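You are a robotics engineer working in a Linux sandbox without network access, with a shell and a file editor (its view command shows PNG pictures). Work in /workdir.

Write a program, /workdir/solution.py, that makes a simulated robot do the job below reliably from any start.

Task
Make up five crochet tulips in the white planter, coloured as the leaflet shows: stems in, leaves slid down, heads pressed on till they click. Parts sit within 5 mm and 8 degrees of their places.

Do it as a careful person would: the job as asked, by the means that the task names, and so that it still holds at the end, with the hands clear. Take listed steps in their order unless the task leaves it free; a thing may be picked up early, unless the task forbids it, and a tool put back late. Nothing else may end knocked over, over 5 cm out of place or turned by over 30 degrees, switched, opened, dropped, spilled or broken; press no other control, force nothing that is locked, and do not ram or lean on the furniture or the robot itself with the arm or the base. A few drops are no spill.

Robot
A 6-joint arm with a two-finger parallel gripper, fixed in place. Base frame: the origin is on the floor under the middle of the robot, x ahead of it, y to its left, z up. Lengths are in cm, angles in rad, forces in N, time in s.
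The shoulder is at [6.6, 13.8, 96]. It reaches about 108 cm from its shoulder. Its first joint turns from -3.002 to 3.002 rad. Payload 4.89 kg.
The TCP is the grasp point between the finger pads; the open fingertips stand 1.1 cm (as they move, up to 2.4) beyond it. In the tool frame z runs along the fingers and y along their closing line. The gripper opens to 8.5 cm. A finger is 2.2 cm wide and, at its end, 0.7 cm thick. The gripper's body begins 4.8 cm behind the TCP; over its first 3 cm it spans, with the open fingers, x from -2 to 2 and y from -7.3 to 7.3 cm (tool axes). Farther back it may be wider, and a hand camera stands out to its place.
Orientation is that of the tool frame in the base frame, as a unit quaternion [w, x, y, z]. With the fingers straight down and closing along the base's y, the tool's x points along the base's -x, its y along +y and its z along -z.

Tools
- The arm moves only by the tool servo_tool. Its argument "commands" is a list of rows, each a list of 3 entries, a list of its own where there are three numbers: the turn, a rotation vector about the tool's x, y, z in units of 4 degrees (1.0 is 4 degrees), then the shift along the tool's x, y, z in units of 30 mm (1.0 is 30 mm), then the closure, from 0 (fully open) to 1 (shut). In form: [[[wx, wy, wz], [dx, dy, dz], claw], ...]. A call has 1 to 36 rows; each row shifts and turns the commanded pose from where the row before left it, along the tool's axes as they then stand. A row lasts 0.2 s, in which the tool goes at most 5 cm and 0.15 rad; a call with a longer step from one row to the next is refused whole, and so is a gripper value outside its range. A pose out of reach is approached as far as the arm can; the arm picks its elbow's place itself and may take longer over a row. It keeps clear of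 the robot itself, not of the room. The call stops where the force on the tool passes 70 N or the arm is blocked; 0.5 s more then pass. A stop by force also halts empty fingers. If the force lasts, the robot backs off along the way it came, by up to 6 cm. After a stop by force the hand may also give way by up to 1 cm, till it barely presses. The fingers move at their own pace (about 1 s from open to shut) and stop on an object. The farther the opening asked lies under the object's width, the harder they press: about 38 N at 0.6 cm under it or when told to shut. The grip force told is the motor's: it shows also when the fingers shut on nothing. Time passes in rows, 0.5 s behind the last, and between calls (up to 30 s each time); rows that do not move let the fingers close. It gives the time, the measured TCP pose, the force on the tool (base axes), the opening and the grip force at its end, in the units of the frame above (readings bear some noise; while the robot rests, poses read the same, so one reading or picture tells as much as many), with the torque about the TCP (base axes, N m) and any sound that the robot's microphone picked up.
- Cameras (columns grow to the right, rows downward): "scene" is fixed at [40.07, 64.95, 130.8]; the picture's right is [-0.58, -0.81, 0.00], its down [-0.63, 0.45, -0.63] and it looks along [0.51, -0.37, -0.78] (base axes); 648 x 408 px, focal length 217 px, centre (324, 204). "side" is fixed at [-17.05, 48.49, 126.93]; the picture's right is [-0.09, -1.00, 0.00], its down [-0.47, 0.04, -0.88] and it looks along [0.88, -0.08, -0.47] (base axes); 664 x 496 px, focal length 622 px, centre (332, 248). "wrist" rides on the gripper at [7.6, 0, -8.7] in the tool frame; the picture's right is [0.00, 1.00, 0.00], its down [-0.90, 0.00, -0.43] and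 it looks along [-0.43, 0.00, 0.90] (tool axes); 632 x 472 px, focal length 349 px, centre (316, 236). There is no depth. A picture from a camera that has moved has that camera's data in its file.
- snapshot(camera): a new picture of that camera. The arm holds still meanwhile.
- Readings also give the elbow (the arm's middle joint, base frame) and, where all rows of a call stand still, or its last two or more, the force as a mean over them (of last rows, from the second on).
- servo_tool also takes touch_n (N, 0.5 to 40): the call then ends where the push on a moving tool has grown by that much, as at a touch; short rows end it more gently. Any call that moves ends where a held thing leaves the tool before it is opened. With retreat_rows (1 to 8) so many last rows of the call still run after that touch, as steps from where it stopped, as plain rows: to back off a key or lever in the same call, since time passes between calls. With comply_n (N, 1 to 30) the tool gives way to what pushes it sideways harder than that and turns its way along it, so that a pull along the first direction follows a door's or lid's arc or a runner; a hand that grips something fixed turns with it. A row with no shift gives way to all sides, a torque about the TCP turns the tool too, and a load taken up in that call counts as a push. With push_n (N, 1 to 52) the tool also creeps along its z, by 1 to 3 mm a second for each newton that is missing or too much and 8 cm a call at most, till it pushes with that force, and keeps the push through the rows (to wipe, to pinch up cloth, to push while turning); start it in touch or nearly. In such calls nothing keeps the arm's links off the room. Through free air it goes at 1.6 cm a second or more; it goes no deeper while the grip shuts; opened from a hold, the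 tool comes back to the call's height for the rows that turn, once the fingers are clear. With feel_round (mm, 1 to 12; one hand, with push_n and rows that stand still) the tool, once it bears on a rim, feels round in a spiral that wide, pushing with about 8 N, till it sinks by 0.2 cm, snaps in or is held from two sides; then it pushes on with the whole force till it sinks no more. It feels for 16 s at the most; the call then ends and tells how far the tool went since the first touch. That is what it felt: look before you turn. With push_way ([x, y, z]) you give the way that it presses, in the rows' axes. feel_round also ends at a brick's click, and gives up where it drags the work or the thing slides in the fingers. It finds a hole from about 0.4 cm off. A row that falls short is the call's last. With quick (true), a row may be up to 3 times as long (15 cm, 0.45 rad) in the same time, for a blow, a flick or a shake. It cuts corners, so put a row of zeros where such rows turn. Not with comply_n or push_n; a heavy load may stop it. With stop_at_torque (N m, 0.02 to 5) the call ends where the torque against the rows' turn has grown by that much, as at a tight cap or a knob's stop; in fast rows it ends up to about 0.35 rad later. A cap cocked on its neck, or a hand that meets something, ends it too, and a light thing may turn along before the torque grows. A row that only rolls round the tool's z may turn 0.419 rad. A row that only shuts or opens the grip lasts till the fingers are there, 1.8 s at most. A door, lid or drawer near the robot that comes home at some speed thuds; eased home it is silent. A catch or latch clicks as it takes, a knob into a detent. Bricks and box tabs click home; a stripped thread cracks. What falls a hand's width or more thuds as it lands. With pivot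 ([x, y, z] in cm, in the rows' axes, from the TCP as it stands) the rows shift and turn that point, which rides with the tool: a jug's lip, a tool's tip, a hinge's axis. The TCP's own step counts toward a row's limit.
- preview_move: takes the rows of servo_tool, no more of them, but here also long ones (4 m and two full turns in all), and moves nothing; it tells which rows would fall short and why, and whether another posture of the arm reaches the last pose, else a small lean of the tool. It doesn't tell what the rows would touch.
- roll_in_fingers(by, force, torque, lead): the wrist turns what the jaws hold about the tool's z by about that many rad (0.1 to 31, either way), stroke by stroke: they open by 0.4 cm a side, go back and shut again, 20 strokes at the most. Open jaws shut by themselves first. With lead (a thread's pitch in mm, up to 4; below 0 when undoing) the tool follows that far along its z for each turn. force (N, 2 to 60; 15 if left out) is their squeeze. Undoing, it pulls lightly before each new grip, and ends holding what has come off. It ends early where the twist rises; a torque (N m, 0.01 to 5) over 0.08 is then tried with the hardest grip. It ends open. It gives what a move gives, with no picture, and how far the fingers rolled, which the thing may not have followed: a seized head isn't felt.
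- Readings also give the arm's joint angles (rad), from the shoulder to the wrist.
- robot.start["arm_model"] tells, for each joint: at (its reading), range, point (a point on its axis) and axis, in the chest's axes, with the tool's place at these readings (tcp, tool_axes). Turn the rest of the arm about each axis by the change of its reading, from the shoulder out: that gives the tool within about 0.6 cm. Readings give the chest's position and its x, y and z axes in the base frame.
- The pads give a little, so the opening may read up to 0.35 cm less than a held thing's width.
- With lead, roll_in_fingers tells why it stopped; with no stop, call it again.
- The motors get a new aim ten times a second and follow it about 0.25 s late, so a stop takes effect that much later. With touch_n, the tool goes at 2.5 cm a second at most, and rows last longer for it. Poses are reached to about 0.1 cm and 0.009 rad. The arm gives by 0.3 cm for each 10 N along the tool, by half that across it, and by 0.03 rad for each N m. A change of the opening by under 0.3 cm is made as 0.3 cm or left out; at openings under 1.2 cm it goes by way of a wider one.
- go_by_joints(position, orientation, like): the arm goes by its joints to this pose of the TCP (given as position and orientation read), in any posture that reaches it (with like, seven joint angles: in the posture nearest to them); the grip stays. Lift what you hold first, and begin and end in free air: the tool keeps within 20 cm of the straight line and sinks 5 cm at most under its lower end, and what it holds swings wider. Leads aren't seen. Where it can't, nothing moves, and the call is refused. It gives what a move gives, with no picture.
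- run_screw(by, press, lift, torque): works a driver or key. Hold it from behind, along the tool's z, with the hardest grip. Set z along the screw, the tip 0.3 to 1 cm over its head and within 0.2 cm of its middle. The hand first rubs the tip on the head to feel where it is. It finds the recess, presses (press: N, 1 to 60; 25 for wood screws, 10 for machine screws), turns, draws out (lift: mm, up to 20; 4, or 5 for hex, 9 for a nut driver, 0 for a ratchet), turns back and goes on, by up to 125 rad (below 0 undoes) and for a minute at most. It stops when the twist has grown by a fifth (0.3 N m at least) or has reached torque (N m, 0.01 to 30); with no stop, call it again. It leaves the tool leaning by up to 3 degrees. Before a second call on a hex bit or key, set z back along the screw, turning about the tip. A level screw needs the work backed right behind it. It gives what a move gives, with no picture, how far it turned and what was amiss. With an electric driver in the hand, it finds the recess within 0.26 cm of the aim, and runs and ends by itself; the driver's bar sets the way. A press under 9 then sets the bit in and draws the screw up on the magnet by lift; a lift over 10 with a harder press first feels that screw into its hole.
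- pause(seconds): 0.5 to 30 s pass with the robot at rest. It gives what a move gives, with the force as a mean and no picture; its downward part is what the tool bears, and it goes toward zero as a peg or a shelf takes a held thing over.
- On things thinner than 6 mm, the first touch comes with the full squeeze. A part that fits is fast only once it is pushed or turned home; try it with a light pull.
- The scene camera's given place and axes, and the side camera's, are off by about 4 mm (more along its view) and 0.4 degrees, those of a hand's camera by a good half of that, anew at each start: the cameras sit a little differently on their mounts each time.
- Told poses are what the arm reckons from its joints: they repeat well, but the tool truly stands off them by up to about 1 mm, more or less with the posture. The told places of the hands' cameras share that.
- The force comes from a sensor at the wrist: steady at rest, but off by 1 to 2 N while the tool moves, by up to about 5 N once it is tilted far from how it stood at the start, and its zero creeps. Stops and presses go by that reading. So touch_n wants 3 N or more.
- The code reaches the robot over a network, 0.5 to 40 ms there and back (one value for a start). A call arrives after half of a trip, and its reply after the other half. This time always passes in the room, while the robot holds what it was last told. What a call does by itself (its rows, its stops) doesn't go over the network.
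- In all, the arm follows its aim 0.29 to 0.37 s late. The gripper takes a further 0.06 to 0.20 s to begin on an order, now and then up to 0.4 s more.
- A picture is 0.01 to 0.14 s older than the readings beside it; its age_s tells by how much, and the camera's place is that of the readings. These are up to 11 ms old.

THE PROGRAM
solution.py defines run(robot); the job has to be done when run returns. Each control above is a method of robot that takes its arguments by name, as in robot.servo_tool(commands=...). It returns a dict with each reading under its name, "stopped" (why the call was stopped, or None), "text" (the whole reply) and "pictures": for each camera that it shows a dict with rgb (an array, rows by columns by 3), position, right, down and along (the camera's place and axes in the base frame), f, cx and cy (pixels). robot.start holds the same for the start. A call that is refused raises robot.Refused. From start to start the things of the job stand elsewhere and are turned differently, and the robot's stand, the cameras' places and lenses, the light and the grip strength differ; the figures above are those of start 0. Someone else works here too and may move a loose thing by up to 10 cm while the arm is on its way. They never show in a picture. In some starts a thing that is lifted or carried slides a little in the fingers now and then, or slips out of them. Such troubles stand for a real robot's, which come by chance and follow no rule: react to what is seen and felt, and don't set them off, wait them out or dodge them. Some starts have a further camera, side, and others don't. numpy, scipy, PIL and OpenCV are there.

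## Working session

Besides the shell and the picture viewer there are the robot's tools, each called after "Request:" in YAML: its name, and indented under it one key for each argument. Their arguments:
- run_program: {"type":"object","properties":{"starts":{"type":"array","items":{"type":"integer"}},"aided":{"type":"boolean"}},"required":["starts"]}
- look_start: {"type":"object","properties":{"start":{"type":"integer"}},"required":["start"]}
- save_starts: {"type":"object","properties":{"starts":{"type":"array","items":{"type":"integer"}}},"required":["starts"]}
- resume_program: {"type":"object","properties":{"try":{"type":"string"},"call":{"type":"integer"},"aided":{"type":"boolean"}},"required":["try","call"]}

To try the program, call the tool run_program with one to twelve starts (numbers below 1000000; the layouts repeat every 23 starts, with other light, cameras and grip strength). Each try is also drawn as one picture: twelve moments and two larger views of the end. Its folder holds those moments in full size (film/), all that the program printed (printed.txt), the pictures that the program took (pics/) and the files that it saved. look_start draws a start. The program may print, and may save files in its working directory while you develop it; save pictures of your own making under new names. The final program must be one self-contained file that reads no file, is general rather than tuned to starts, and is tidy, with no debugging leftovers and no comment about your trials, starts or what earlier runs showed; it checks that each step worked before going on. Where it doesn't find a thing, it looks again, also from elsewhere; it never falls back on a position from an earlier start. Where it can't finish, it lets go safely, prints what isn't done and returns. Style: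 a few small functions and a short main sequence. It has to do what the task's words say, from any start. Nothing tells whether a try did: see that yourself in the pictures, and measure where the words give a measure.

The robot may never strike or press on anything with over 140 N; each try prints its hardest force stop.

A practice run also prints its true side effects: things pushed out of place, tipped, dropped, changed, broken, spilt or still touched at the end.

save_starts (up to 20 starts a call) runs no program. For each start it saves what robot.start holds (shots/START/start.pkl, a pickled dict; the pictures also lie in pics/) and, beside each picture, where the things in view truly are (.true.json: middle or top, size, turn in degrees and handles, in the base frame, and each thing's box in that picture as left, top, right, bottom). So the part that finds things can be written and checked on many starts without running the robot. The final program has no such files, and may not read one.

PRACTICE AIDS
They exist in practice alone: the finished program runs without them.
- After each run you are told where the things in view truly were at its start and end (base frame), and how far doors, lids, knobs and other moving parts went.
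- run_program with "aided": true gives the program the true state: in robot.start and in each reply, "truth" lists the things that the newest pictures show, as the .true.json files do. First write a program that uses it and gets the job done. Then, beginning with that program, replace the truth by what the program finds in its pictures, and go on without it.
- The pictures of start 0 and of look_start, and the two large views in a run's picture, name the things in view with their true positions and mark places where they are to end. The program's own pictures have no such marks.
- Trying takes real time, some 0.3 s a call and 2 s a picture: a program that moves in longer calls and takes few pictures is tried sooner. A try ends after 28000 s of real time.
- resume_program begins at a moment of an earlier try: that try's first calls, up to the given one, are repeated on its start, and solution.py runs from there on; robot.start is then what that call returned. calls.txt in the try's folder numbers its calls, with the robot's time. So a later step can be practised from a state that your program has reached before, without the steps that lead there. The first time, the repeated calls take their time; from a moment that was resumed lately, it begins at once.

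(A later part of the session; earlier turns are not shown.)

Request:
run_program:
  starts: [25,39,44,4,5,6,7,8]

```text
start 25: the program ran to its end; ended at 1007 s after 556 calls; force stops 0; side effects: none; picture: runs/019_start25/film.png
truly, at the start (base frame, cm): white planter middle [49.5, -70.5, 76.7], turned -90.0 degrees; tulip stem middle [48.6, -46.2, 81.5], turned 178.0 degrees; leaf pair middle [34.6, -97.8, 78.1], turned 72.0 degrees; tulip stem middle [48.5, -51.4, 81.5], turned 178.0 degrees; leaf pair middle [57.5, -67.7, 78.1], turned 71.0 degrees; tulip stem middle [53.8, -46.3, 81.5], turned 178.0 degrees; leaf pair middle [37.4, -84.8, 79.5], turned 3.0 degrees; tulip stem middle [53.7, -51.5, 81.5], turned 178.0 degrees; leaf pair middle [41.8, -75.5, 78.1], turned 107.0 degrees; tulip stem middle [59.0, -49.1, 81.5], turned 178.0 degrees; leaf pair middle [51.7, -88.0, 78.1], turned -1.0 degrees; pink tulip head middle [31.1, -48.0, 75.8], turned 138.0 degrees; yellow tulip head middle [38.3, -61.9, 77.2], turned 11.0 degrees; red tulip head middle [34.7, -37.4, 75.8], turned -153.0 degrees; yellow tulip head middle [31.8, -56.6, 75.9], turned 178.0 degrees; pink tulip head middle [43.3, -39.8, 75.8], turned -21.0 degrees
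truly, at the end (base frame, cm): white planter middle [49.5, -70.5, 76.7], turned -90.0 degrees; tulip stem middle [49.5, -65.4, 82.7], turned 106.0 degrees; leaf pair middle [49.5, -70.5, 83.3], turned 0.0 degrees; tulip stem middle [49.5, -60.1, 82.7], turned -146.0 degrees; leaf pair middle [49.5, -60.1, 83.3], turned 180.0 degrees; tulip stem middle [49.5, -70.6, 82.7], turned 141.0 degrees; leaf pair middle [49.5, -80.8, 83.3], turned -3.0 degrees; tulip stem middle [49.5, -80.9, 82.7], turned 105.0 degrees; leaf pair middle [49.6, -65.3, 83.3], turned 180.0 degrees; tulip stem middle [49.5, -75.7, 82.7], turned 139.0 degrees; leaf pair middle [49.5, -75.7, 83.3], turned -1.0 degrees; pink tulip head middle [49.4, -60.1, 91.1], turned 122.0 degrees; yellow tulip head middle [49.5, -75.7, 91.1], turned 97.0 degrees; red tulip head middle [49.5, -70.5, 91.1], turned 138.0 degrees; yellow tulip head middle [49.5, -65.4, 91.1], turned 152.0 degrees; pink tulip head middle [49.5, -80.8, 91.1], turned 96.0 degrees
Looking again: the planter or its stem is not where it was
Looking again: the planter or its stem is not where it was

start 39: the program ran to its end; ended at 796 s after 434 calls; force stops 0; side effects: none; picture: runs/019_start39/film.png
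truly, at the start (base frame, cm): white planter middle [53.9, -58.2, 76.7], turned 90.0 degrees; tulip stem middle [51.1, -33.2, 81.5], turned 179.0 degrees; leaf pair middle [46.9, -69.2, 76.6], turned 98.0 degrees; tulip stem middle [51.0, -38.4, 81.5], turned 179.0 degrees; leaf pair middle [62.8, -57.4, 78.1], turned -9.0 degrees; tulip stem middle [56.3, -33.3, 81.5], turned 179.0 degrees; leaf pair middle [41.8, -85.3, 76.1], turned -68.0 degrees; tulip stem middle [56.2, -38.5, 81.5], turned 179.0 degrees; leaf pair middle [36.5, -72.4, 78.1], turned -168.0 degrees; tulip stem middle [61.5, -36.0, 81.5], turned 179.0 degrees; leaf pair middle [52.7, -78.3, 78.1], turned -139.0 degrees; pink tulip head middle [46.2, -22.9, 75.8], turned 75.0 degrees; yellow tulip head middle [40.4, -49.5, 77.2], turned -38.0 degrees; red tulip head middle [53.9, -22.3, 75.8], turned -176.0 degrees; yellow tulip head middle [37.8, -43.2, 75.9], turned -161.0 degrees; pink tulip head middle [39.9, -21.4, 75.8], turned -131.0 degrees
truly, at the end (base frame, cm): white planter middle [54.0, -58.1, 76.7], turned 90.0 degrees; tulip stem middle [54.0, -52.9, 82.7], turned 177.0 degrees; leaf pair middle [54.0, -47.7, 83.3], turned -6.0 degrees; tulip stem middle [54.0, -47.7, 82.7], turned -145.0 degrees; leaf pair middle [54.0, -68.5, 83.3], turned -179.0 degrees; tulip stem middle [54.0, -63.3, 82.7], turned 175.0 degrees; leaf pair middle [54.0, -52.9, 83.3], turned -1.0 degrees; tulip stem middle [54.0, -58.1, 82.7], turned -158.0 degrees; leaf pair middle [54.0, -58.2, 83.3], turned 179.0 degrees; tulip stem middle [53.9, -68.5, 82.7], turned 165.0 degrees; leaf pair middle [54.0, -63.3, 83.3], turned 180.0 degrees; pink tulip head middle [53.9, -68.5, 91.1], turned -155.0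 degrees; yellow tulip head middle [54.0, -63.3, 91.1], turned -109.0 degrees; red tulip head middle [54.0, -58.1, 91.1], turned 141.0 degrees; yellow tulip head middle [54.0, -52.9, 91.1], turned 136.0 degrees; pink tulip head middle [54.0, -47.7, 91.1], turned 128.0 degrees

start 44: the program ran to its end; ended at 1090 s after 538 calls; force stops 0; side effects: none; picture: runs/019_start44/film.png
truly, at the start (base frame, cm): white planter middle [22.8, -71.3, 76.7], turned -134.0 degrees; tulip stem middle [39.0, -54.3, 81.5], turned 144.0 degrees; leaf pair middle [35.3, -73.6, 78.1], turned 31.0 degrees; tulip stem middle [35.9, -58.5, 81.5], turned 144.0 degrees; leaf pair middle [23.4, -84.6, 78.1], turned -134.0 degrees; tulip stem middle [43.2, -57.4, 81.5], turned 144.0 degrees; leaf pair middle [7.8, -85.9, 78.1], turned 44.0 degrees; tulip stem middle [40.1, -61.6, 81.5], turned 144.0 degrees; leaf pair middle [-0.3, -74.4, 78.1], turned -6.0 degrees; tulip stem middle [45.9, -62.5, 81.5], turned 144.0 degrees; leaf pair middle [-8.5, -80.8, 78.1], turned 73.0 degrees; pink tulip head middle [14.9, -58.9, 75.8], turned -175.0 degrees; yellow tulip head middle [32.5, -81.6, 75.8], turned -83.0 degrees; red tulip head middle [47.1, -49.1, 75.8], turned -116.0 degrees; yellow tulip head middle [43.0, -44.0, 75.8], turned 94.0 degrees; pink tulip head middle [27.5, -43.7, 75.8], turned -77.0 degrees
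truly, at the end (base frame, cm): white planter middle [22.8, -71.3, 76.7], turned -134.0 degrees; tulip stem middle [26.5, -67.6, 82.7], turned 112.0 degrees; leaf pair middle [30.0, -63.8, 83.3], turned -43.0 degrees; tulip stem middle [30.0, -63.8, 82.7], turned -149.0 degrees; leaf pair middle [15.6, -78.7, 83.3], turned 135.0 degrees; tulip stem middle [19.1, -75.0, 82.7], turned 29.0 degrees; leaf pair middle [22.8, -71.3, 83.3], turned -46.0 degrees; tulip stem middle [22.8, -71.3, 82.7], turned -177.0 degrees; leaf pair middle [19.2, -75.1, 83.3], turned 137.0 degrees; tulip stem middle [15.6, -78.7, 82.7], turned 174.0 degrees; leaf pair middle [26.4, -67.6, 83.3], turned 135.0 degrees; pink tulip head middle [30.0, -63.8, 91.1], turned 35.0 degrees; yellow tulip head middle [26.5, -67.6, 91.1], turned 83.0 degrees; red tulip head middle [22.8, -71.3, 91.1], turned 95.0 degrees; yellow tulip head middle [19.1, -75.0, 91.1], turned -161.0 degrees; pink tulip head middle [15.6, -78.7, 91.1], turned -11.0 degrees
Looking again: the planter or its stem is not where it was
Looking again: the planter or its stem is not where it was
Looking again: the planter or its stem is not where it was

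start 4: the program ran to its end; ended at 798 s after 453 calls; force stops 0; side effects: none; picture: runs/019_start4/film.png
truly, at the start (base frame, cm): white planter middle [74.0, 39.2, 76.7], turned -42.0 degrees; tulip stem middle [55.0, 55.4, 81.5], turned -139.0 degrees; leaf pair middle [70.9, 28.5, 79.5], turned 19.0 degrees; tulip stem middle [58.4, 51.5, 81.5], turned -139.0 degrees; leaf pair middle [88.5, 27.6, 78.1], turned 59.0 degrees; tulip stem middle [58.9, 58.8, 81.5], turned -139.0 degrees; leaf pair middle [85.3, 12.9, 78.1], turned -135.0 degrees; tulip stem middle [62.3, 54.9, 81.5], turned -139.0 degrees; leaf pair middle [81.2, 15.3, 79.5], turned -139.0 degrees; tulip stem middle [64.5, 60.3, 81.5], turned -139.0 degrees; leaf pair middle [81.1, 4.3, 78.1], turned -85.0 degrees; pink tulip head middle [51.3, 37.1, 75.8], turned 139.0 degrees; yellow tulip head middle [75.9, 48.8, 75.8], turned -55.0 degrees; red tulip head middle [39.2, 53.7, 75.8], turned -159.0 degrees; yellow tulip head middle [48.0, 50.4, 77.1], turned -154.0 degrees; pink tulip head middle [52.1, 63.8, 75.8], turned -33.0 degrees
truly, at the end (base frame, cm): white planter middle [74.0, 39.2, 76.7], turned -42.0 degrees; tulip stem middle [70.1, 42.5, 82.7], turned -149.0 degrees; leaf pair middle [77.9, 35.7, 83.3], turned 47.0 degrees; tulip stem middle [66.3, 46.1, 82.7], turned -150.0 degrees; leaf pair middle [74.0, 39.1, 83.3], turned 47.0 degrees; tulip stem middle [77.8, 35.7, 82.7], turned -149.0 degrees; leaf pair middle [66.3, 46.1, 83.3], turned -132.0 degrees; tulip stem middle [74.0, 39.2, 82.7], turned -149.0 degrees; leaf pair middle [81.8, 32.3, 83.3], turned -131.0 degrees; tulip stem middle [81.8, 32.3, 82.7], turned -161.0 degrees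; leaf pair middle [70.2, 42.6, 83.3], turned -133.0 degrees; pink tulip head middle [81.9, 32.4, 91.1], turned -90.0 degrees; yellow tulip head middle [77.8, 35.7, 91.1], turned -76.0 degrees; red tulip head middle [74.0, 39.1, 91.1], turned -132.0 degrees; yellow tulip head middle [69.9, 42.4, 91.1], turned 144.0 degrees; pink tulip head middle [66.3, 46.1, 91.1], turned -151.0 degrees

start 5: the program ran to its end; ended at 1126 s after 595 calls; force stops 0; side effects: none; picture: runs/019_start5/film.png
truly, at the start (base frame, cm): white planter middle [63.9, -70.2, 76.7], turned -66.0 degrees; tulip stem middle [59.4, -46.5, 81.5], turned -176.0 degrees; leaf pair middle [47.6, -75.0, 79.5], turned -8.0 degrees; tulip stem middle [59.8, -51.6, 81.5], turned -176.0 degrees; leaf pair middle [40.3, -78.5, 76.0], turned 171.0 degrees; tulip stem middle [64.6, -46.1, 81.5], turned -176.0 degrees; leaf pair middle [47.0, -88.2, 79.5], turned -9.0 degrees; tulip stem middle [65.0, -51.3, 81.5], turned -176.0 degrees; leaf pair middle [42.1, -97.0, 79.5], turned -28.0 degrees; tulip stem middle [70.0, -48.3, 81.5], turned -176.0 degrees; leaf pair middle [58.2, -91.9, 78.1], turned 120.0 degrees; pink tulip head middle [57.1, -35.1, 75.8], turned -171.0 degrees; yellow tulip head middle [48.3, -32.8, 75.8], turned 126.0 degrees; red tulip head middle [43.1, -33.8, 75.8], turned 17.0 degrees; yellow tulip head middle [42.9, -51.1, 75.8], turned -134.0 degrees; pink tulip head middle [42.8, -59.5, 75.8], turned -34.0 degrees
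truly, at the end (base frame, cm): white planter middle [64.0, -70.2, 76.7], turned -66.0 degrees; tulip stem middle [59.7, -60.6, 82.7], turned 157.0 degrees; leaf pair middle [68.1, -79.6, 83.3], turned 22.0 degrees; tulip stem middle [68.1, -79.7, 82.7], turned 73.0 degrees; leaf pair middle [63.8, -70.2, 83.3], turned -155.0 degrees; tulip stem middle [63.9, -70.1, 82.7], turned 137.0 degrees; leaf pair middle [66.0, -74.9, 83.3], turned 22.0 degrees; tulip stem middle [66.1, -74.9, 82.7], turned 130.0 degrees; leaf pair middle [61.8, -65.4, 83.3], turned 22.0 degrees; tulip stem middle [61.9, -65.4, 82.7], turned -107.0 degrees; leaf pair middle [59.7, -60.6, 83.3], turned -157.0 degrees; pink tulip head middle [68.0, -79.6, 91.1], turned 99.0 degrees; yellow tulip head middle [61.9, -65.4, 91.1], turned 81.0 degrees; red tulip head middle [63.9, -70.1, 91.1], turned 143.0 degrees; yellow tulip head middle [66.1, -74.9, 91.1], turned 121.0 degrees; pink tulip head middle [59.6, -60.6, 91.1], turned 136.0 degrees
Looking again: there is no clear way

start 6: the program ran to its end; ended at 766 s after 419 calls; force stops 0; side effects: none; picture: runs/019_start6/film.png
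truly, at the start (base frame, cm): white planter middle [54.5, -60.5, 76.7], turned -90.0 degrees; tulip stem middle [50.8, -35.9, 81.5], turned -180.0 degrees; leaf pair middle [56.8, -78.0, 78.1], turned -4.0 degrees; tulip stem middle [50.8, -41.1, 81.5], turned -180.0 degrees; leaf pair middle [35.1, -76.1, 76.0], turned -164.0 degrees; tulip stem middle [56.0, -35.9, 81.5], turned -180.0 degrees; leaf pair middle [64.9, -59.1, 78.1], turned 127.0 degrees; tulip stem middle [56.0, -41.1, 81.5], turned 180.0 degrees; leaf pair middle [49.7, -87.7, 78.1], turned -33.0 degrees; tulip stem middle [61.2, -38.5, 81.5], turned -180.0 degrees; leaf pair middle [34.7, -83.9, 75.2], turned -97.0 degrees; pink tulip head middle [42.6, -25.6, 75.8], turned -104.0 degrees; yellow tulip head middle [40.6, -47.2, 77.2], turned -27.0 degrees; red tulip head middle [47.3, -24.7, 75.8], turned 50.0 degrees; yellow tulip head middle [62.6, -51.1, 75.8], turned 105.0 degrees; pink tulip head middle [36.9, -40.6, 75.8], turned -107.0 degrees
truly, at the end (base frame, cm): white planter middle [54.5, -60.5, 76.7], turned -90.0 degrees; tulip stem middle [54.5, -55.4, 82.7], turned -180.0 degrees; leaf pair middle [54.5, -60.4, 83.3], turned -1.0 degrees; tulip stem middle [54.6, -50.1, 82.7], turned -143.0 degrees; leaf pair middle [54.5, -55.3, 83.3], turned 2.0 degrees; tulip stem middle [54.5, -65.8, 82.7], turned 180.0 degrees; leaf pair middle [54.5, -65.7, 83.3], turned 179.0 degrees; tulip stem middle [54.6, -60.5, 82.7], turned -157.0 degrees; leaf pair middle [54.6, -70.9, 83.3], turned -1.0 degrees; tulip stem middle [54.5, -70.9, 82.7], turned 164.0 degrees; leaf pair middle [54.6, -50.1, 83.3], turned 1.0 degrees; pink tulip head middle [54.6, -70.8, 91.1], turned 72.0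 degrees; yellow tulip head middle [54.5, -65.8, 91.1], turned 49.0 degrees; red tulip head middle [54.5, -60.5, 91.1], turned 165.0 degrees; yellow tulip head middle [54.5, -55.4, 91.1], turned 154.0 degrees; pink tulip head middle [54.6, -50.1, 91.1], turned 143.0 degrees

start 7: the program ran to its end; ended at 866 s after 465 calls; force stops 0; side effects: none; picture: runs/019_start7/film.png
truly, at the start (base frame, cm): white planter middle [64.5, -55.5, 76.7], turned -90.0 degrees; tulip stem middle [60.2, -27.6, 81.5], turned -175.0 degrees; leaf pair middle [51.5, -56.6, 79.5], turned 168.0 degrees; tulip stem middle [60.6, -32.8, 81.5], turned -175.0 degrees; leaf pair middle [61.6, -80.4, 78.1], turned -23.0 degrees; tulip stem middle [65.4, -27.2, 81.5], turned -175.0 degrees; leaf pair middle [47.1, -64.3, 78.1], turned 11.0 degrees; tulip stem middle [65.8, -32.4, 81.5], turned -175.0 degrees; leaf pair middle [50.3, -73.5, 79.5], turned -7.0 degrees; tulip stem middle [70.8, -29.4, 81.5], turned -175.0 degrees; leaf pair middle [47.0, -78.8, 79.5], turned 20.0 degrees; pink tulip head middle [51.8, -21.2, 75.8], turned 15.0 degrees; yellow tulip head middle [72.9, -53.4, 75.8], turned 70.0 degrees; red tulip head middle [46.6, -37.8, 75.8], turned 143.0 degrees; yellow tulip head middle [72.4, -61.2, 75.8], turned -97.0 degrees; pink tulip head middle [73.4, -46.9, 75.8], turned 110.0 degrees
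truly, at the end (base frame, cm): white planter middle [64.5, -55.5, 76.7], turned -90.0 degrees; tulip stem middle [64.5, -50.4, 82.7], turned 173.0 degrees; leaf pair middle [64.4, -60.6, 83.3], turned 1.0 degrees; tulip stem middle [64.5, -45.1, 82.7], turned -152.0 degrees; leaf pair middle [64.4, -45.1, 83.3], turned 0.0 degrees; tulip stem middle [64.5, -60.7, 82.7], turned 172.0 degrees; leaf pair middle [64.6, -55.6, 83.3], turned -1.0 degrees; tulip stem middle [64.5, -55.6, 82.7], turned -163.0 degrees; leaf pair middle [64.6, -50.4, 83.3], turned -1.0 degrees; tulip stem middle [64.5, -65.9, 82.7], turned 100.0 degrees; leaf pair middle [64.4, -65.9, 83.3], turned -1.0 degrees; pink tulip head middle [64.5, -45.1, 91.1], turned 145.0 degrees; yellow tulip head middle [64.4, -60.6, 91.1], turned -129.0 degrees; red tulip head middle [64.5, -55.6, 91.1], turned 153.0 degrees; yellow tulip head middle [64.5, -50.4, 91.1], turned 130.0 degrees; pink tulip head middle [64.5, -65.9, 91.1], turned -148.0 degrees

start 8: the program ran to its end; ended at 858 s after 465 calls; force stops 0; side effects: none; picture: runs/019_start8/film.png
truly, at the start (base frame, cm): white planter middle [59.7, -64.0, 76.7], turned -93.0 degrees; tulip stem middle [50.8, -35.9, 81.5], turned -180.0 degrees; leaf pair middle [42.0, -66.0, 79.5], turned 3.0 degrees; tulip stem middle [50.8, -41.1, 81.5], turned -180.0 degrees; leaf pair middle [44.6, -70.9, 79.5], turned 3.0 degrees; tulip stem middle [56.0, -35.9, 81.5], turned -180.0 degrees; leaf pair middle [49.0, -76.9, 78.1], turned -4.0 degrees; tulip stem middle [56.0, -41.1, 81.5], turned 180.0 degrees; leaf pair middle [45.2, -81.2, 79.5], turned 3.0 degrees; tulip stem middle [61.2, -38.5, 81.5], turned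 -180.0 degrees; leaf pair middle [40.4, -89.6, 78.1], turned 48.0 degrees; pink tulip head middle [48.1, -29.4, 75.8], turned 73.0 degrees; yellow tulip head middle [48.2, -53.7, 75.8], turned -104.0 degrees; red tulip head middle [41.5, -26.7, 75.8], turned -98.0 degrees; yellow tulip head middle [50.9, -46.9, 75.8], turned -95.0 degrees; pink tulip head middle [38.1, -43.9, 77.2], turned 78.0 degrees
truly, at the end (base frame, cm): white planter middle [59.7, -64.0, 76.7], turned -93.0 degrees; tulip stem middle [60.0, -58.8, 82.7], turned 174.0 degrees; leaf pair middle [60.0, -58.9, 83.3], turned -4.0 degrees; tulip stem middle [60.2, -53.6, 82.7], turned -146.0 degrees; leaf pair middle [60.2, -53.7, 83.3], turned -4.0 degrees; tulip stem middle [59.8, -64.0, 82.7], turned -158.0 degrees; leaf pair middle [59.4, -69.1, 83.3], turned -3.0 degrees; tulip stem middle [59.4, -69.1, 82.7], turned 103.0 degrees; leaf pair middle [59.3, -74.4, 83.3], turned -4.0 degrees; tulip stem middle [59.3, -74.4, 82.7], turned 94.0 degrees; leaf pair middle [59.8, -64.0, 83.3], turned 178.0 degrees; pink tulip head middle [60.2, -53.6, 91.1], turned 124.0 degrees; yellow tulip head middle [59.3, -69.0, 91.1], turned -156.0 degrees; red tulip head middle [59.8, -64.0, 91.1], turned 159.0 degrees; yellow tulip head middle [60.0, -58.8, 91.1], turned 112.0 degrees; pink tulip head middle [59.3, -74.4, 91.1], turned 83.0 degrees
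Looking again: the fingers missed the head
```

```bash
cd /workdir; for s in 25 44 5 8; do echo == $s; grep -v '^  row' runs/019_start$s/notes.txt | grep -B7 -A5 'PRINT' | cut -c1-130; done; echo == 39;  grep -v '^  row' runs/019_start39/notes.txt | grep -A16 'PLACE leaf 0' | cut -c1-130; grep 'row leaf' runs/019_start39/notes.txt; grep -c stuck runs/019*/notes.txt; grep -h 'MEND\|slid' runs/019*/notes.txt
```

```text
== 25
 press 6 [0.02 0.02 0.1 ] [0.9, -0.3, 2.0] snap
 left [ 0.14 -0.1   0.15] [-0.4   0.52 14.87] [ 0.85 58.  ]
PLACE head 4 grip 23 [1.47 0.65 0.53] t 687.8
 look head [ 43.36 -39.9   75.84] [ 0.02 -0.03 -0.01] [ 0.81 39.  ]
 grasp 3.51 37.2 [ 0.05 -0.17 -0.08] [0.2, 0.9, 1.5]
 load [-0.12  0.08  0.04] [0.38 1.4  0.59] [ 0.69 98.  ]
 mouth [-0.23 -0.08  0.  ] [ 0.11 32.  ] [0.04 0.03 0.06]
PRINT Looking again: the planter or its stem is not where it was
STUDY pic 79 18 things; weakest [0.26 0.34 0.36]
 load [-0.04 -0.    0.02] [-0.19 -1.37 -0.7 ] [ 0.73 97.  ]
 mouth [ 0.35 -0.19  0.  ] [ 0.16 22.  ] [0.04 0.03 0.06]
PRINT Looking again: the planter or its stem is not where it was
STUDY pic 91 18 things; weakest [0.3  0.31 0.35]
 load [ 0.01  0.01 -0.01] [-0.27  0.82  0.3 ] [  0.66 100.  ]
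 mouth [-0.23 -0.09  0.  ] [ 0.23 32.  ] [0.05 0.03 0.06]
 peck [0. 0.] [ 0.01 -0.03  0.08] [0.0, -0.6, 3.1] snap
 peck [-0.09  0.08] [-0.18  0.1   0.08] [0.6, -1.2, 2.9] snap
== 44
 press 6 [-0.   -0.04  0.04] [1.4, -3.2, 0.5] snap
 left [ 0.1  -0.04  0.01] [ 0.01 -0.11 -4.85] [ 0.84 47.  ]
PLACE head 0 grip 25 [1.39 0.55 0.47] t 743.4
 look head [ 14.93 -58.97  75.82] [ 0.01  0.02 -0.01] [ 0.8 46. ]
 grasp 3.43 32.5 [-0.01 -0.03  0.01] [-0.6, -0.1, 0.1]
 load [ 0.04 -0.04  0.14] [-1.34 -1.51 -1.85] [ 0.72 97.  ]
 mouth [ 0.03  0.29 -0.  ] [ 0.11 35.  ] [0.02 0.03 0.06]
PRINT Looking again: the planter or its stem is not where it was
STUDY pic 82 18 things; weakest [0.07 0.22 0.28]
 load [-0.03  0.    0.04] [-0.23 -0.74 -0.11] [ 0.73 99.  ]
 mouth [-0.09  0.87 -0.  ] [ 0.2 38. ] [0.02 0.03 0.06]
PRINT Looking again: the planter or its stem is not where it was
STUDY pic 93 18 things; weakest [0.1  0.19 0.3 ]
 load [0.2  0.02 1.15] [0.18 2.65 0.86] [ 0.81 88.  ]
 mouth [-0.09  0.94 -0.  ] [ 0.21 39.  ] [0.02 0.03 0.06]
PRINT Looking again: the planter or its stem is not where it was
STUDY pic 104 18 things; weakest [0.2  0.23 0.41]
 load [-0.08 -0.01  0.12] [-0.04 -0.49  0.35] [ 0.78 42.  ]
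 down [-0.02 -0.01  0.07]
 left [ 0.15 -0.32  0.08] [-0.15  0.06 -2.27] [ 0.85 45.  ]
PLACE head 0 grip 7 [1.48 0.59 0.09] t 1008.9
== 5
 peck [0. 0.] [ 0.04 -0.03 -0.65] [3.2, -0.2, 0.6] snap
 press 6 [-0.01 -0.04  0.22] [2.8, 0.3, 2.1] 
 press 12 [-0.08  0.07  0.09] [2.7, 0.4, 13.2] snap
 left [ 0.14 -0.03  0.13] [-0.07  0.03  4.27] [ 0.43 55.  ]
PLACE head 4 grip 23 [1.14 1.43 0.53] t 874.4
 look head [ 57.14 -35.11  75.71] [-0.22 -0.1   0.02] [ 0.76 39.  ]
 grasp 3.55 35.3 [-0.51 -0.09 -0.28] [0.9, 0.5, -1.5]
PRINT Looking again: there is no clear way
STUDY pic 99 18 things; weakest [0.09 0.11 0.21]
 load [ 0.3   0.19 -0.09] [1.15 0.11 0.71] [ 0.8 91. ]
 mouth [-0.32 -0.4  -0.  ] [ 0.2 27. ] [0.03 0.03 0.06]
 peck [0. 0.] [-0.    0.04  0.06] [3.1, -0.4, 1.4] snap
 peck [-0.09  0.08] [-0.1   0.03  0.07] [3.3, -0.2, 1.5] snap
== 8
 mouth [ 0.01 -0.12  0.11] [  0.57 151.  ] [0.02 0.01 0.01]
 peck [0. 0.] [-0.04  0.05 -0.76] [-3.5, -2.2, -3.9] 
 press 6 [-0.09 -0.04 -0.04] [-4.8, -1.1, -1.6] snap
 left [0.05 0.   0.14] [-0.22  0.6   4.41] [ 0.9 60. ]
PLACE head 3 grip 9 [0.72 0.99 0.07] t 504.1
 look head [ 50.9  -46.9   75.76] [-0.02 -0.01 -0.01] [ 0.95 57.  ]
 grasp 0.0 25.6 [0.07 0.02 0.03] [-1.3, -1.4, -1.2]
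PRINT Looking again: the fingers missed the head
STUDY pic 66 19 things; weakest [0.18 0.19 0.23]
PLACE head 3 grip 9 [0.72 1.01 0.07] t 580.9
 look head [ 48.17 -53.74  75.79] [-0.02 -0.   -0.01] [ 0.95 58.  ]
 grasp 3.56 32.9 [0.11 0.14 0.02] [-1.0, -1.6, -0.4]
 load [ 0.01 -0.01 -0.07] [0.08 1.51 0.51] [  0.86 150.  ]
== 39
PLACE leaf 0 grip 70 [1.2  2.56 0.28] t 506.7
 look leaf [ 44.36 -69.43  75.34] [ 0.06  0.02 -0.01] [ 0.88 82.  ]
 grasp 0.07 15.5 [-0.03  0.01 -0.  ] [-0.7, -2.2, -0.1]
 load [ 0.1  -0.02 -0.06] [-0.02 -1.04  0.46] [ 0.75 89.  ]
 mouth [0.07 0.09 0.  ] [0.25 9.  ] [0.05 0.05 0.06]
 peck [0. 0.] [ 0.1  -0.09 -2.3 ] [0.3, 0.7, -1.5] 
 home [ 0.06 -0.06 -0.3 ] [0.1, 1.2, -1.5] 
 left [ 0.1   0.09 -0.01] [ 0.19 -0.15 -3.57] [ 0.52 20.  ]
PLACE head 2 grip 7 [0.82 0.5  0.09] t 558.5
 look head [ 53.72 -22.13  75.78] [-0.06 -0.13 -0.01] [ 0.95 56.  ]
 grasp 3.56 23.1 [0.01 0.04 0.07] [0.7, 0.5, 0.6]
 load [-0.   -0.06 -0.18] [-0.58  0.6   0.72] [  0.83 141.  ]
 mouth [-0.   -0.03 -0.14] [  0.66 141.  ] [0.02 0.02 0.01]
 peck [0. 0.] [ 0.05 -0.03 -0.69] [-1.1, 0.9, -2.2] 
 press 6 [-0.   -0.03  0.11] [-1.8, 0.3, -0.4] 
 press 12 [-0.04 -0.01 -0.02] [-1.6, 1.1, -0.2] snap
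 left [ 0.14 -0.01 -0.08] [-0.49  0.57 10.73] [ 0.9 57. ]
  row leaf [10.46  0.03  5.14] [-0.05  0.49 -0.16] 0.87 0.0
  row leaf [5.3  0.03 5.09] [-0.4   0.04 -1.95] 0.84 0.0
  row leaf [ 0.07 -0.02  5.13] [ 0.07  0.29 -2.65] 0.8 0.0
  row leaf [-5.15 -0.01  5.15] [ 0.04  0.09 -0.6 ] 0.86 0.0
  row leaf [-10.38   0.05   5.18] [ 0.03 -0.08 -2.11] 0.85 0.01
runs/019_start25/notes.txt:0
runs/019_start39/notes.txt:0
runs/019_start4/notes.txt:0
runs/019_start44/notes.txt:0
runs/019_start5/notes.txt:0
runs/019_start6/notes.txt:0
runs/019_start7/notes.txt:0
runs/019_start8/notes.txt:0
MEND leaf 0 18 5.614189506576235 t 698.0
```

```bash
cd /workdir && ls && wc -l src/*.py && cat src/a_geo.py
```

```text
base0.py
build.sh
cal.py
cal0.npy
cs.py
dev.py
ed.py
exp1.py
g.py
lg.py
lib0.py
pics
rect.py
runs
shapecal.py
sheet.py
shots
sim.py
solution.py
src
start0
survey.py
t1.py
t2.py
t3.py
t4.py
t5.py
t6.py
t7.py
t8.py
t9.py
v
  237 src/a_geo.py
  173 src/c_view.py
  174 src/d_parts.py
  252 src/e_find.py
  196 src/f_plan.py
  139 src/g_hand.py
  240 src/h_skills.py
  177 src/i_job.py
   89 src/j_main.py
    4 src/survey_only.py
   13 src/z_dev.py
 1694 total
"""Makes up five crochet tulips in the white planter: stems in, leaves down, heads clicked on.

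The hand camera finds the parts by fitting their outlines; a small planner picks a grip that
suits both the place where a part lies and the place where it goes. Lengths are in cm.
"""
import collections
import contextlib
import copy
import functools
import itertools

import cv2
import numpy as np
from scipy import ndimage
from scipy.optimize import least_squares
from scipy.spatial.transform import Rotation

X, Y, Z = np.eye(3)
DEG = np.pi / 180


class Trouble(Exception):
    """A step did not go as planned; the state has to be looked at again."""


# ---------------------------------------------------------------- frames (4 x 4 matrices)

def unit(v):
    v = np.asarray(v, float)
    return v / np.maximum(np.linalg.norm(v, axis=-1, keepdims=True), 1e-9)


def shift(v):
    v = np.asarray(v, float)
    T = np.broadcast_to(np.eye(4), v.shape[:-1] + (4, 4)).copy()
    T[..., :3, 3] = v
    return T


def turn(rotvec):
    rotvec = np.asarray(rotvec, float)
    T = shift(np.zeros_like(rotvec))
    T[..., :3, :3] = Rotation.from_rotvec(rotvec.reshape(-1, 3)).as_matrix().reshape(T[..., :3, :3].shape)
    return T


def frame(origin, z, y):
    """The frame at origin with this z axis, its y axis as near to y as can be."""
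    z = unit(z)
    x = unit(np.cross(y, z))
    T = shift(origin + 0 * x)
    T[..., :3, 0], T[..., :3, 1], T[..., :3, 2] = x, np.cross(z, x), z
    return T


def inverse(T):
    return np.linalg.inv(T)


def place(T):
    return T[..., :3, 3]


def axis(T, k=2):
    return T[..., :3, k]


def carry(T, points):
    return points @ np.swapaxes(T[..., :3, :3], -1, -2) + T[..., None, :3, 3]


def rotvec(T):
    return Rotation.from_matrix(T[..., :3, :3]).as_rotvec()


def heading(angle):
    angle = np.asarray(angle, float)
    return np.stack([np.cos(angle), np.sin(angle), 0 * angle], -1)


def between(a, b):
    return np.arccos(np.clip(np.sum(unit(a) * unit(b), -1), -1, 1))


def apart(A, B):
    return np.linalg.norm(place(A) - place(B), axis=-1)


def blend(A, B, fractions):
    """Poses on the straight way from A to B."""
    s = np.asarray(fractions, float)[:, None]
    return shift(s * (place(B) - place(A))) @ A @ turn(s * rotvec(inverse(A) @ B))


def grid(*ranges):
    return np.stack(np.meshgrid(*ranges, indexing="ij"), -1)


# ---------------------------------------------------------------- the arm and the hand

UPPER_ARM, FOREARM, SIDE_STEP, WRIST_LINK, TOOL_LENGTH = 42.5, 39.2, 13.4, 10.0, 24.2
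JOINT_LOW = np.array([-2.9, -1.5, 0.22, -1.05, 0.45, -2.99])
JOINT_HIGH = np.array([2.9, 1.85, 2.72, 4.65, 2.69, 2.99])
MAST = np.array([-13.7, -15.6])
FULL_GAP, SHUT = 8.5, 0.025
CAMERA = frame(np.array([7.58, 0.0, -8.72]), [-0.4303, 0, 0.9027], [-0.9027, 0, -0.4303])


class Arm:
    """Kinematics of the arm in its elbow-up posture."""

    def __init__(self, start):
        self.shoulder = np.add(start["chest position"], start["arm_model"]["point"][0])
        self.barred = []

    def links(self, q):
        """Elbow, end of the forearm, the two wrist centres and the tool's pose."""
        out = heading(q[..., 0])
        side = np.cross(Z, out)
        lift, bend, pitch, yaw, roll = (q[..., k, None] for k in range(1, 6))
        tip = lift + bend - pitch
        link = out * np.cos(tip) - Z * np.sin(tip)
        z = (-Z * np.cos(tip) - out * np.sin(tip)) * np.sin(yaw) + side * np.cos(yaw)
        x = -link * np.cos(roll) - np.cross(z, link) * np.sin(roll)
        elbow = self.shoulder + UPPER_ARM * (out * np.sin(lift) + Z * np.cos(lift))
        fore = elbow + FOREARM * (out * np.sin(lift + bend) + Z * np.cos(lift + bend))
        inner = fore + SIDE_STEP * side
        outer = inner + WRIST_LINK * link
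        return elbow, fore, inner, outer, frame(outer + TOOL_LENGTH * z, z, np.cross(z, x))

    def pose(self, q):
        return self.links(q)[-1]

    def joints(self, T):
        """Joint angles for tool poses; not a number where they are out of reach."""
        x, z = axis(T, 0), axis(T)
        w = place(T) - TOOL_LENGTH * z - self.shoulder
        with np.errstate(invalid="ignore"):
            pan = np.arctan2(w[..., 1], w[..., 0]) - np.arcsin(SIDE_STEP / np.hypot(w[..., 0], w[..., 1]))
            out = heading(pan)
            side = np.cross(Z, out)
            link = unit(np.cross(z, side))
            w = w - WRIST_LINK * link
            far, up = np.sum(w * out, -1), w[..., 2]
            bend = np.arccos((far ** 2 + up ** 2 - UPPER_ARM ** 2 - FOREARM ** 2) / (2 * UPPER_ARM * FOREARM))
        lift = np.arctan2(far, up) - np.arctan2(FOREARM * np.sin(bend), UPPER_ARM + FOREARM * np.cos(bend))
        pitch = lift + bend - np.arctan2(-link[..., 2], np.sum(link * out, -1))
        roll = np.arctan2(-np.sum(x * np.cross(z, link), -1), -np.sum(x * link, -1))
        return np.stack([pan, lift, bend, pitch, between(z, side), roll], -1)

    def slack(self, q):
        """How far the arm is from its joints' ends, its mast, itself and postures that failed (below 0: beyond)."""
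        elbow, fore, _, _, T = self.links(q)
        forearm = elbow[..., None, :] + np.linspace(0, 1.05, 8)[:, None] * (fore - elbow)[..., None, :]
        around = forearm - self.shoulder
        mast = np.linalg.norm(around[..., :2] - MAST, axis=-1) - 9.7 - 0.35 * np.maximum(around[..., 2] - 42, 0)
        hand = np.linalg.norm(carry(T, np.array([[0, 0, 0], [5, 0, -10]]))[..., None, :] - forearm[..., None, :, :], axis=-1) - 13
        limits = [q - JOINT_LOW, JOINT_HIGH - q, mast / 30, hand.min(-1) / 30]
        limits += [np.linalg.norm((q - bad)[..., :5], axis=-1, keepdims=True) - 0.25 for bad in self.barred]
        return np.nan_to_num(np.concatenate(limits, -1).min(-1), nan=-1.0)

    def balls(self, q):
        """Centres and radii of balls that fill the forearm and the wrist, with room to spare."""
        elbow, fore, inner, outer, T = self.links(q)
        s = np.linspace(0, 1, 4)[:, None]
        ends = ((fore + 0.45 * (elbow - fore), fore), (fore + 0.2 * (fore - inner), inner),
                (inner + 0.3 * (inner - outer), outer), (outer - 3 * axis(T), outer + 7 * axis(T)))
        centres = np.concatenate([a[..., None, :] + s * (b - a)[..., None, :] for a, b in ends], -2)
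        return centres, np.repeat([7.0, 7.0, 6.8, 5.6], 4)


def knuckle(gap):
    """Where the finger's inner link meets the finger: y and z in the tool's frame."""
    y = gap / 2 + 0.75
    return np.array([0, y, -7.75 + np.sqrt(5.73 ** 2 - (y - 1.3) ** 2)])


def fingertip(gap):
    return knuckle(gap)[2] + 4.45


def solid(T, half, radius=0.0):
    """A box with rounded edges; with no width it is a rod, with no size a ball."""
    return T, np.asarray(half, float), radius


def bar(a, b, width, radius):
    a, b = np.asarray(a, float), np.asarray(b, float)
    return solid(frame((a + b) / 2, b - a, np.cross(b - a, X + 1e-3 * Y)), [width, 0, np.linalg.norm(b - a) / 2], radius)


def hand_solids(gap):
    k = knuckle(gap)
    swing = np.arcsin((k[1] - 1.3) / 5.73)
    outer = k + [0, 2.0, -0.6]
    driver = np.array([0, 3.06, -8.35]) + 3.2 * np.array([0, np.sin(swing + 1.03), np.cos(swing + 1.03)])
    finger = [solid(shift([0, gap / 2 + 0.35, k[2] + 2.57]), [0.8, 0.05, 1.58], 0.3),
              solid(shift([0, gap / 2 + 0.98, k[2] + 2.1]), [0.5, 0.02, 1.45], 0.3),
              bar(k, outer, 0.75, 0.6), bar(k, [0, 1.3, -7.75], 1.35, 0.6), bar(outer, driver, 0.85, 0.65)]
    body = [solid(shift([0, 0, -6.0]), [0.5, 1.0, 0], 1.1), solid(shift([0, 0, -8.6]), [0, 2.3, 0], 2.2),
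            solid(shift([0, 0, -12.2]), [1.7, 1.7, 0], 2.0), solid(shift([0, 0, -15.5]), [0, 0, 1.0], 3.9),
            solid(shift([-4.45, 0, -10.35]), [0.3, 0.5, 0.9], 1.1),
            solid(CAMERA @ shift([0, 0, -1.2]), [0.5, 0.5, 0.3], 1.15), bar([7, 0, -10.9], [3.7, 0, -12.3], 0, 1.0)]
    return finger + [(turn(np.pi * Z) @ T, h, r) for T, h, r in finger] + body


def balls_of(solids):
    """Centres and radii of balls that fill these solids."""
    centres, radii = [], []
    for T, half, radius in solids:
        counts = [1 if h < 0.1 else int(np.ceil(2 * h / (1.7 * radius))) + 1 for h in half]
        points = grid(*(np.linspace(-h, h, n) * (n > 1) for h, n in zip(half, counts))).reshape(-1, 3)
        centres.append(carry(T, points))
        radii.append(np.full(len(points), radius + max(h * (n == 1) for h, n in zip(half, counts))))
    return np.concatenate(centres), np.concatenate(radii)


def corners(T, half, radius):
    return carry(T, grid([-1, 1], [-1, 1], [-1, 1]).reshape(-1, 3) * (half + radius))


def distance(points, body):
    """Signed distance of points from a solid."""
    T, half, radius = body
    d = np.abs((points - place(T)) @ T[:3, :3]) - half
    return np.linalg.norm(np.maximum(d, 0), axis=-1) + np.minimum(d.max(-1), 0) - radius


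def blocks_sight(eye, points, body):
    """Whether a solid's box lies between the eye and each point."""
    T, half, radius = body
    start, way = (eye - place(T)) @ T[:3, :3], (points - eye) @ T[:3, :3]
    way = np.where(np.abs(way) < 1e-9, 1e-9, way)
    a, b = (-half - radius - start) / way, (half + radius - start) / way
    enter, leave = np.minimum(a, b).max(-1), np.maximum(a, b).min(-1)
    return (enter < leave) & (enter < 1) & (enter > 0)
```

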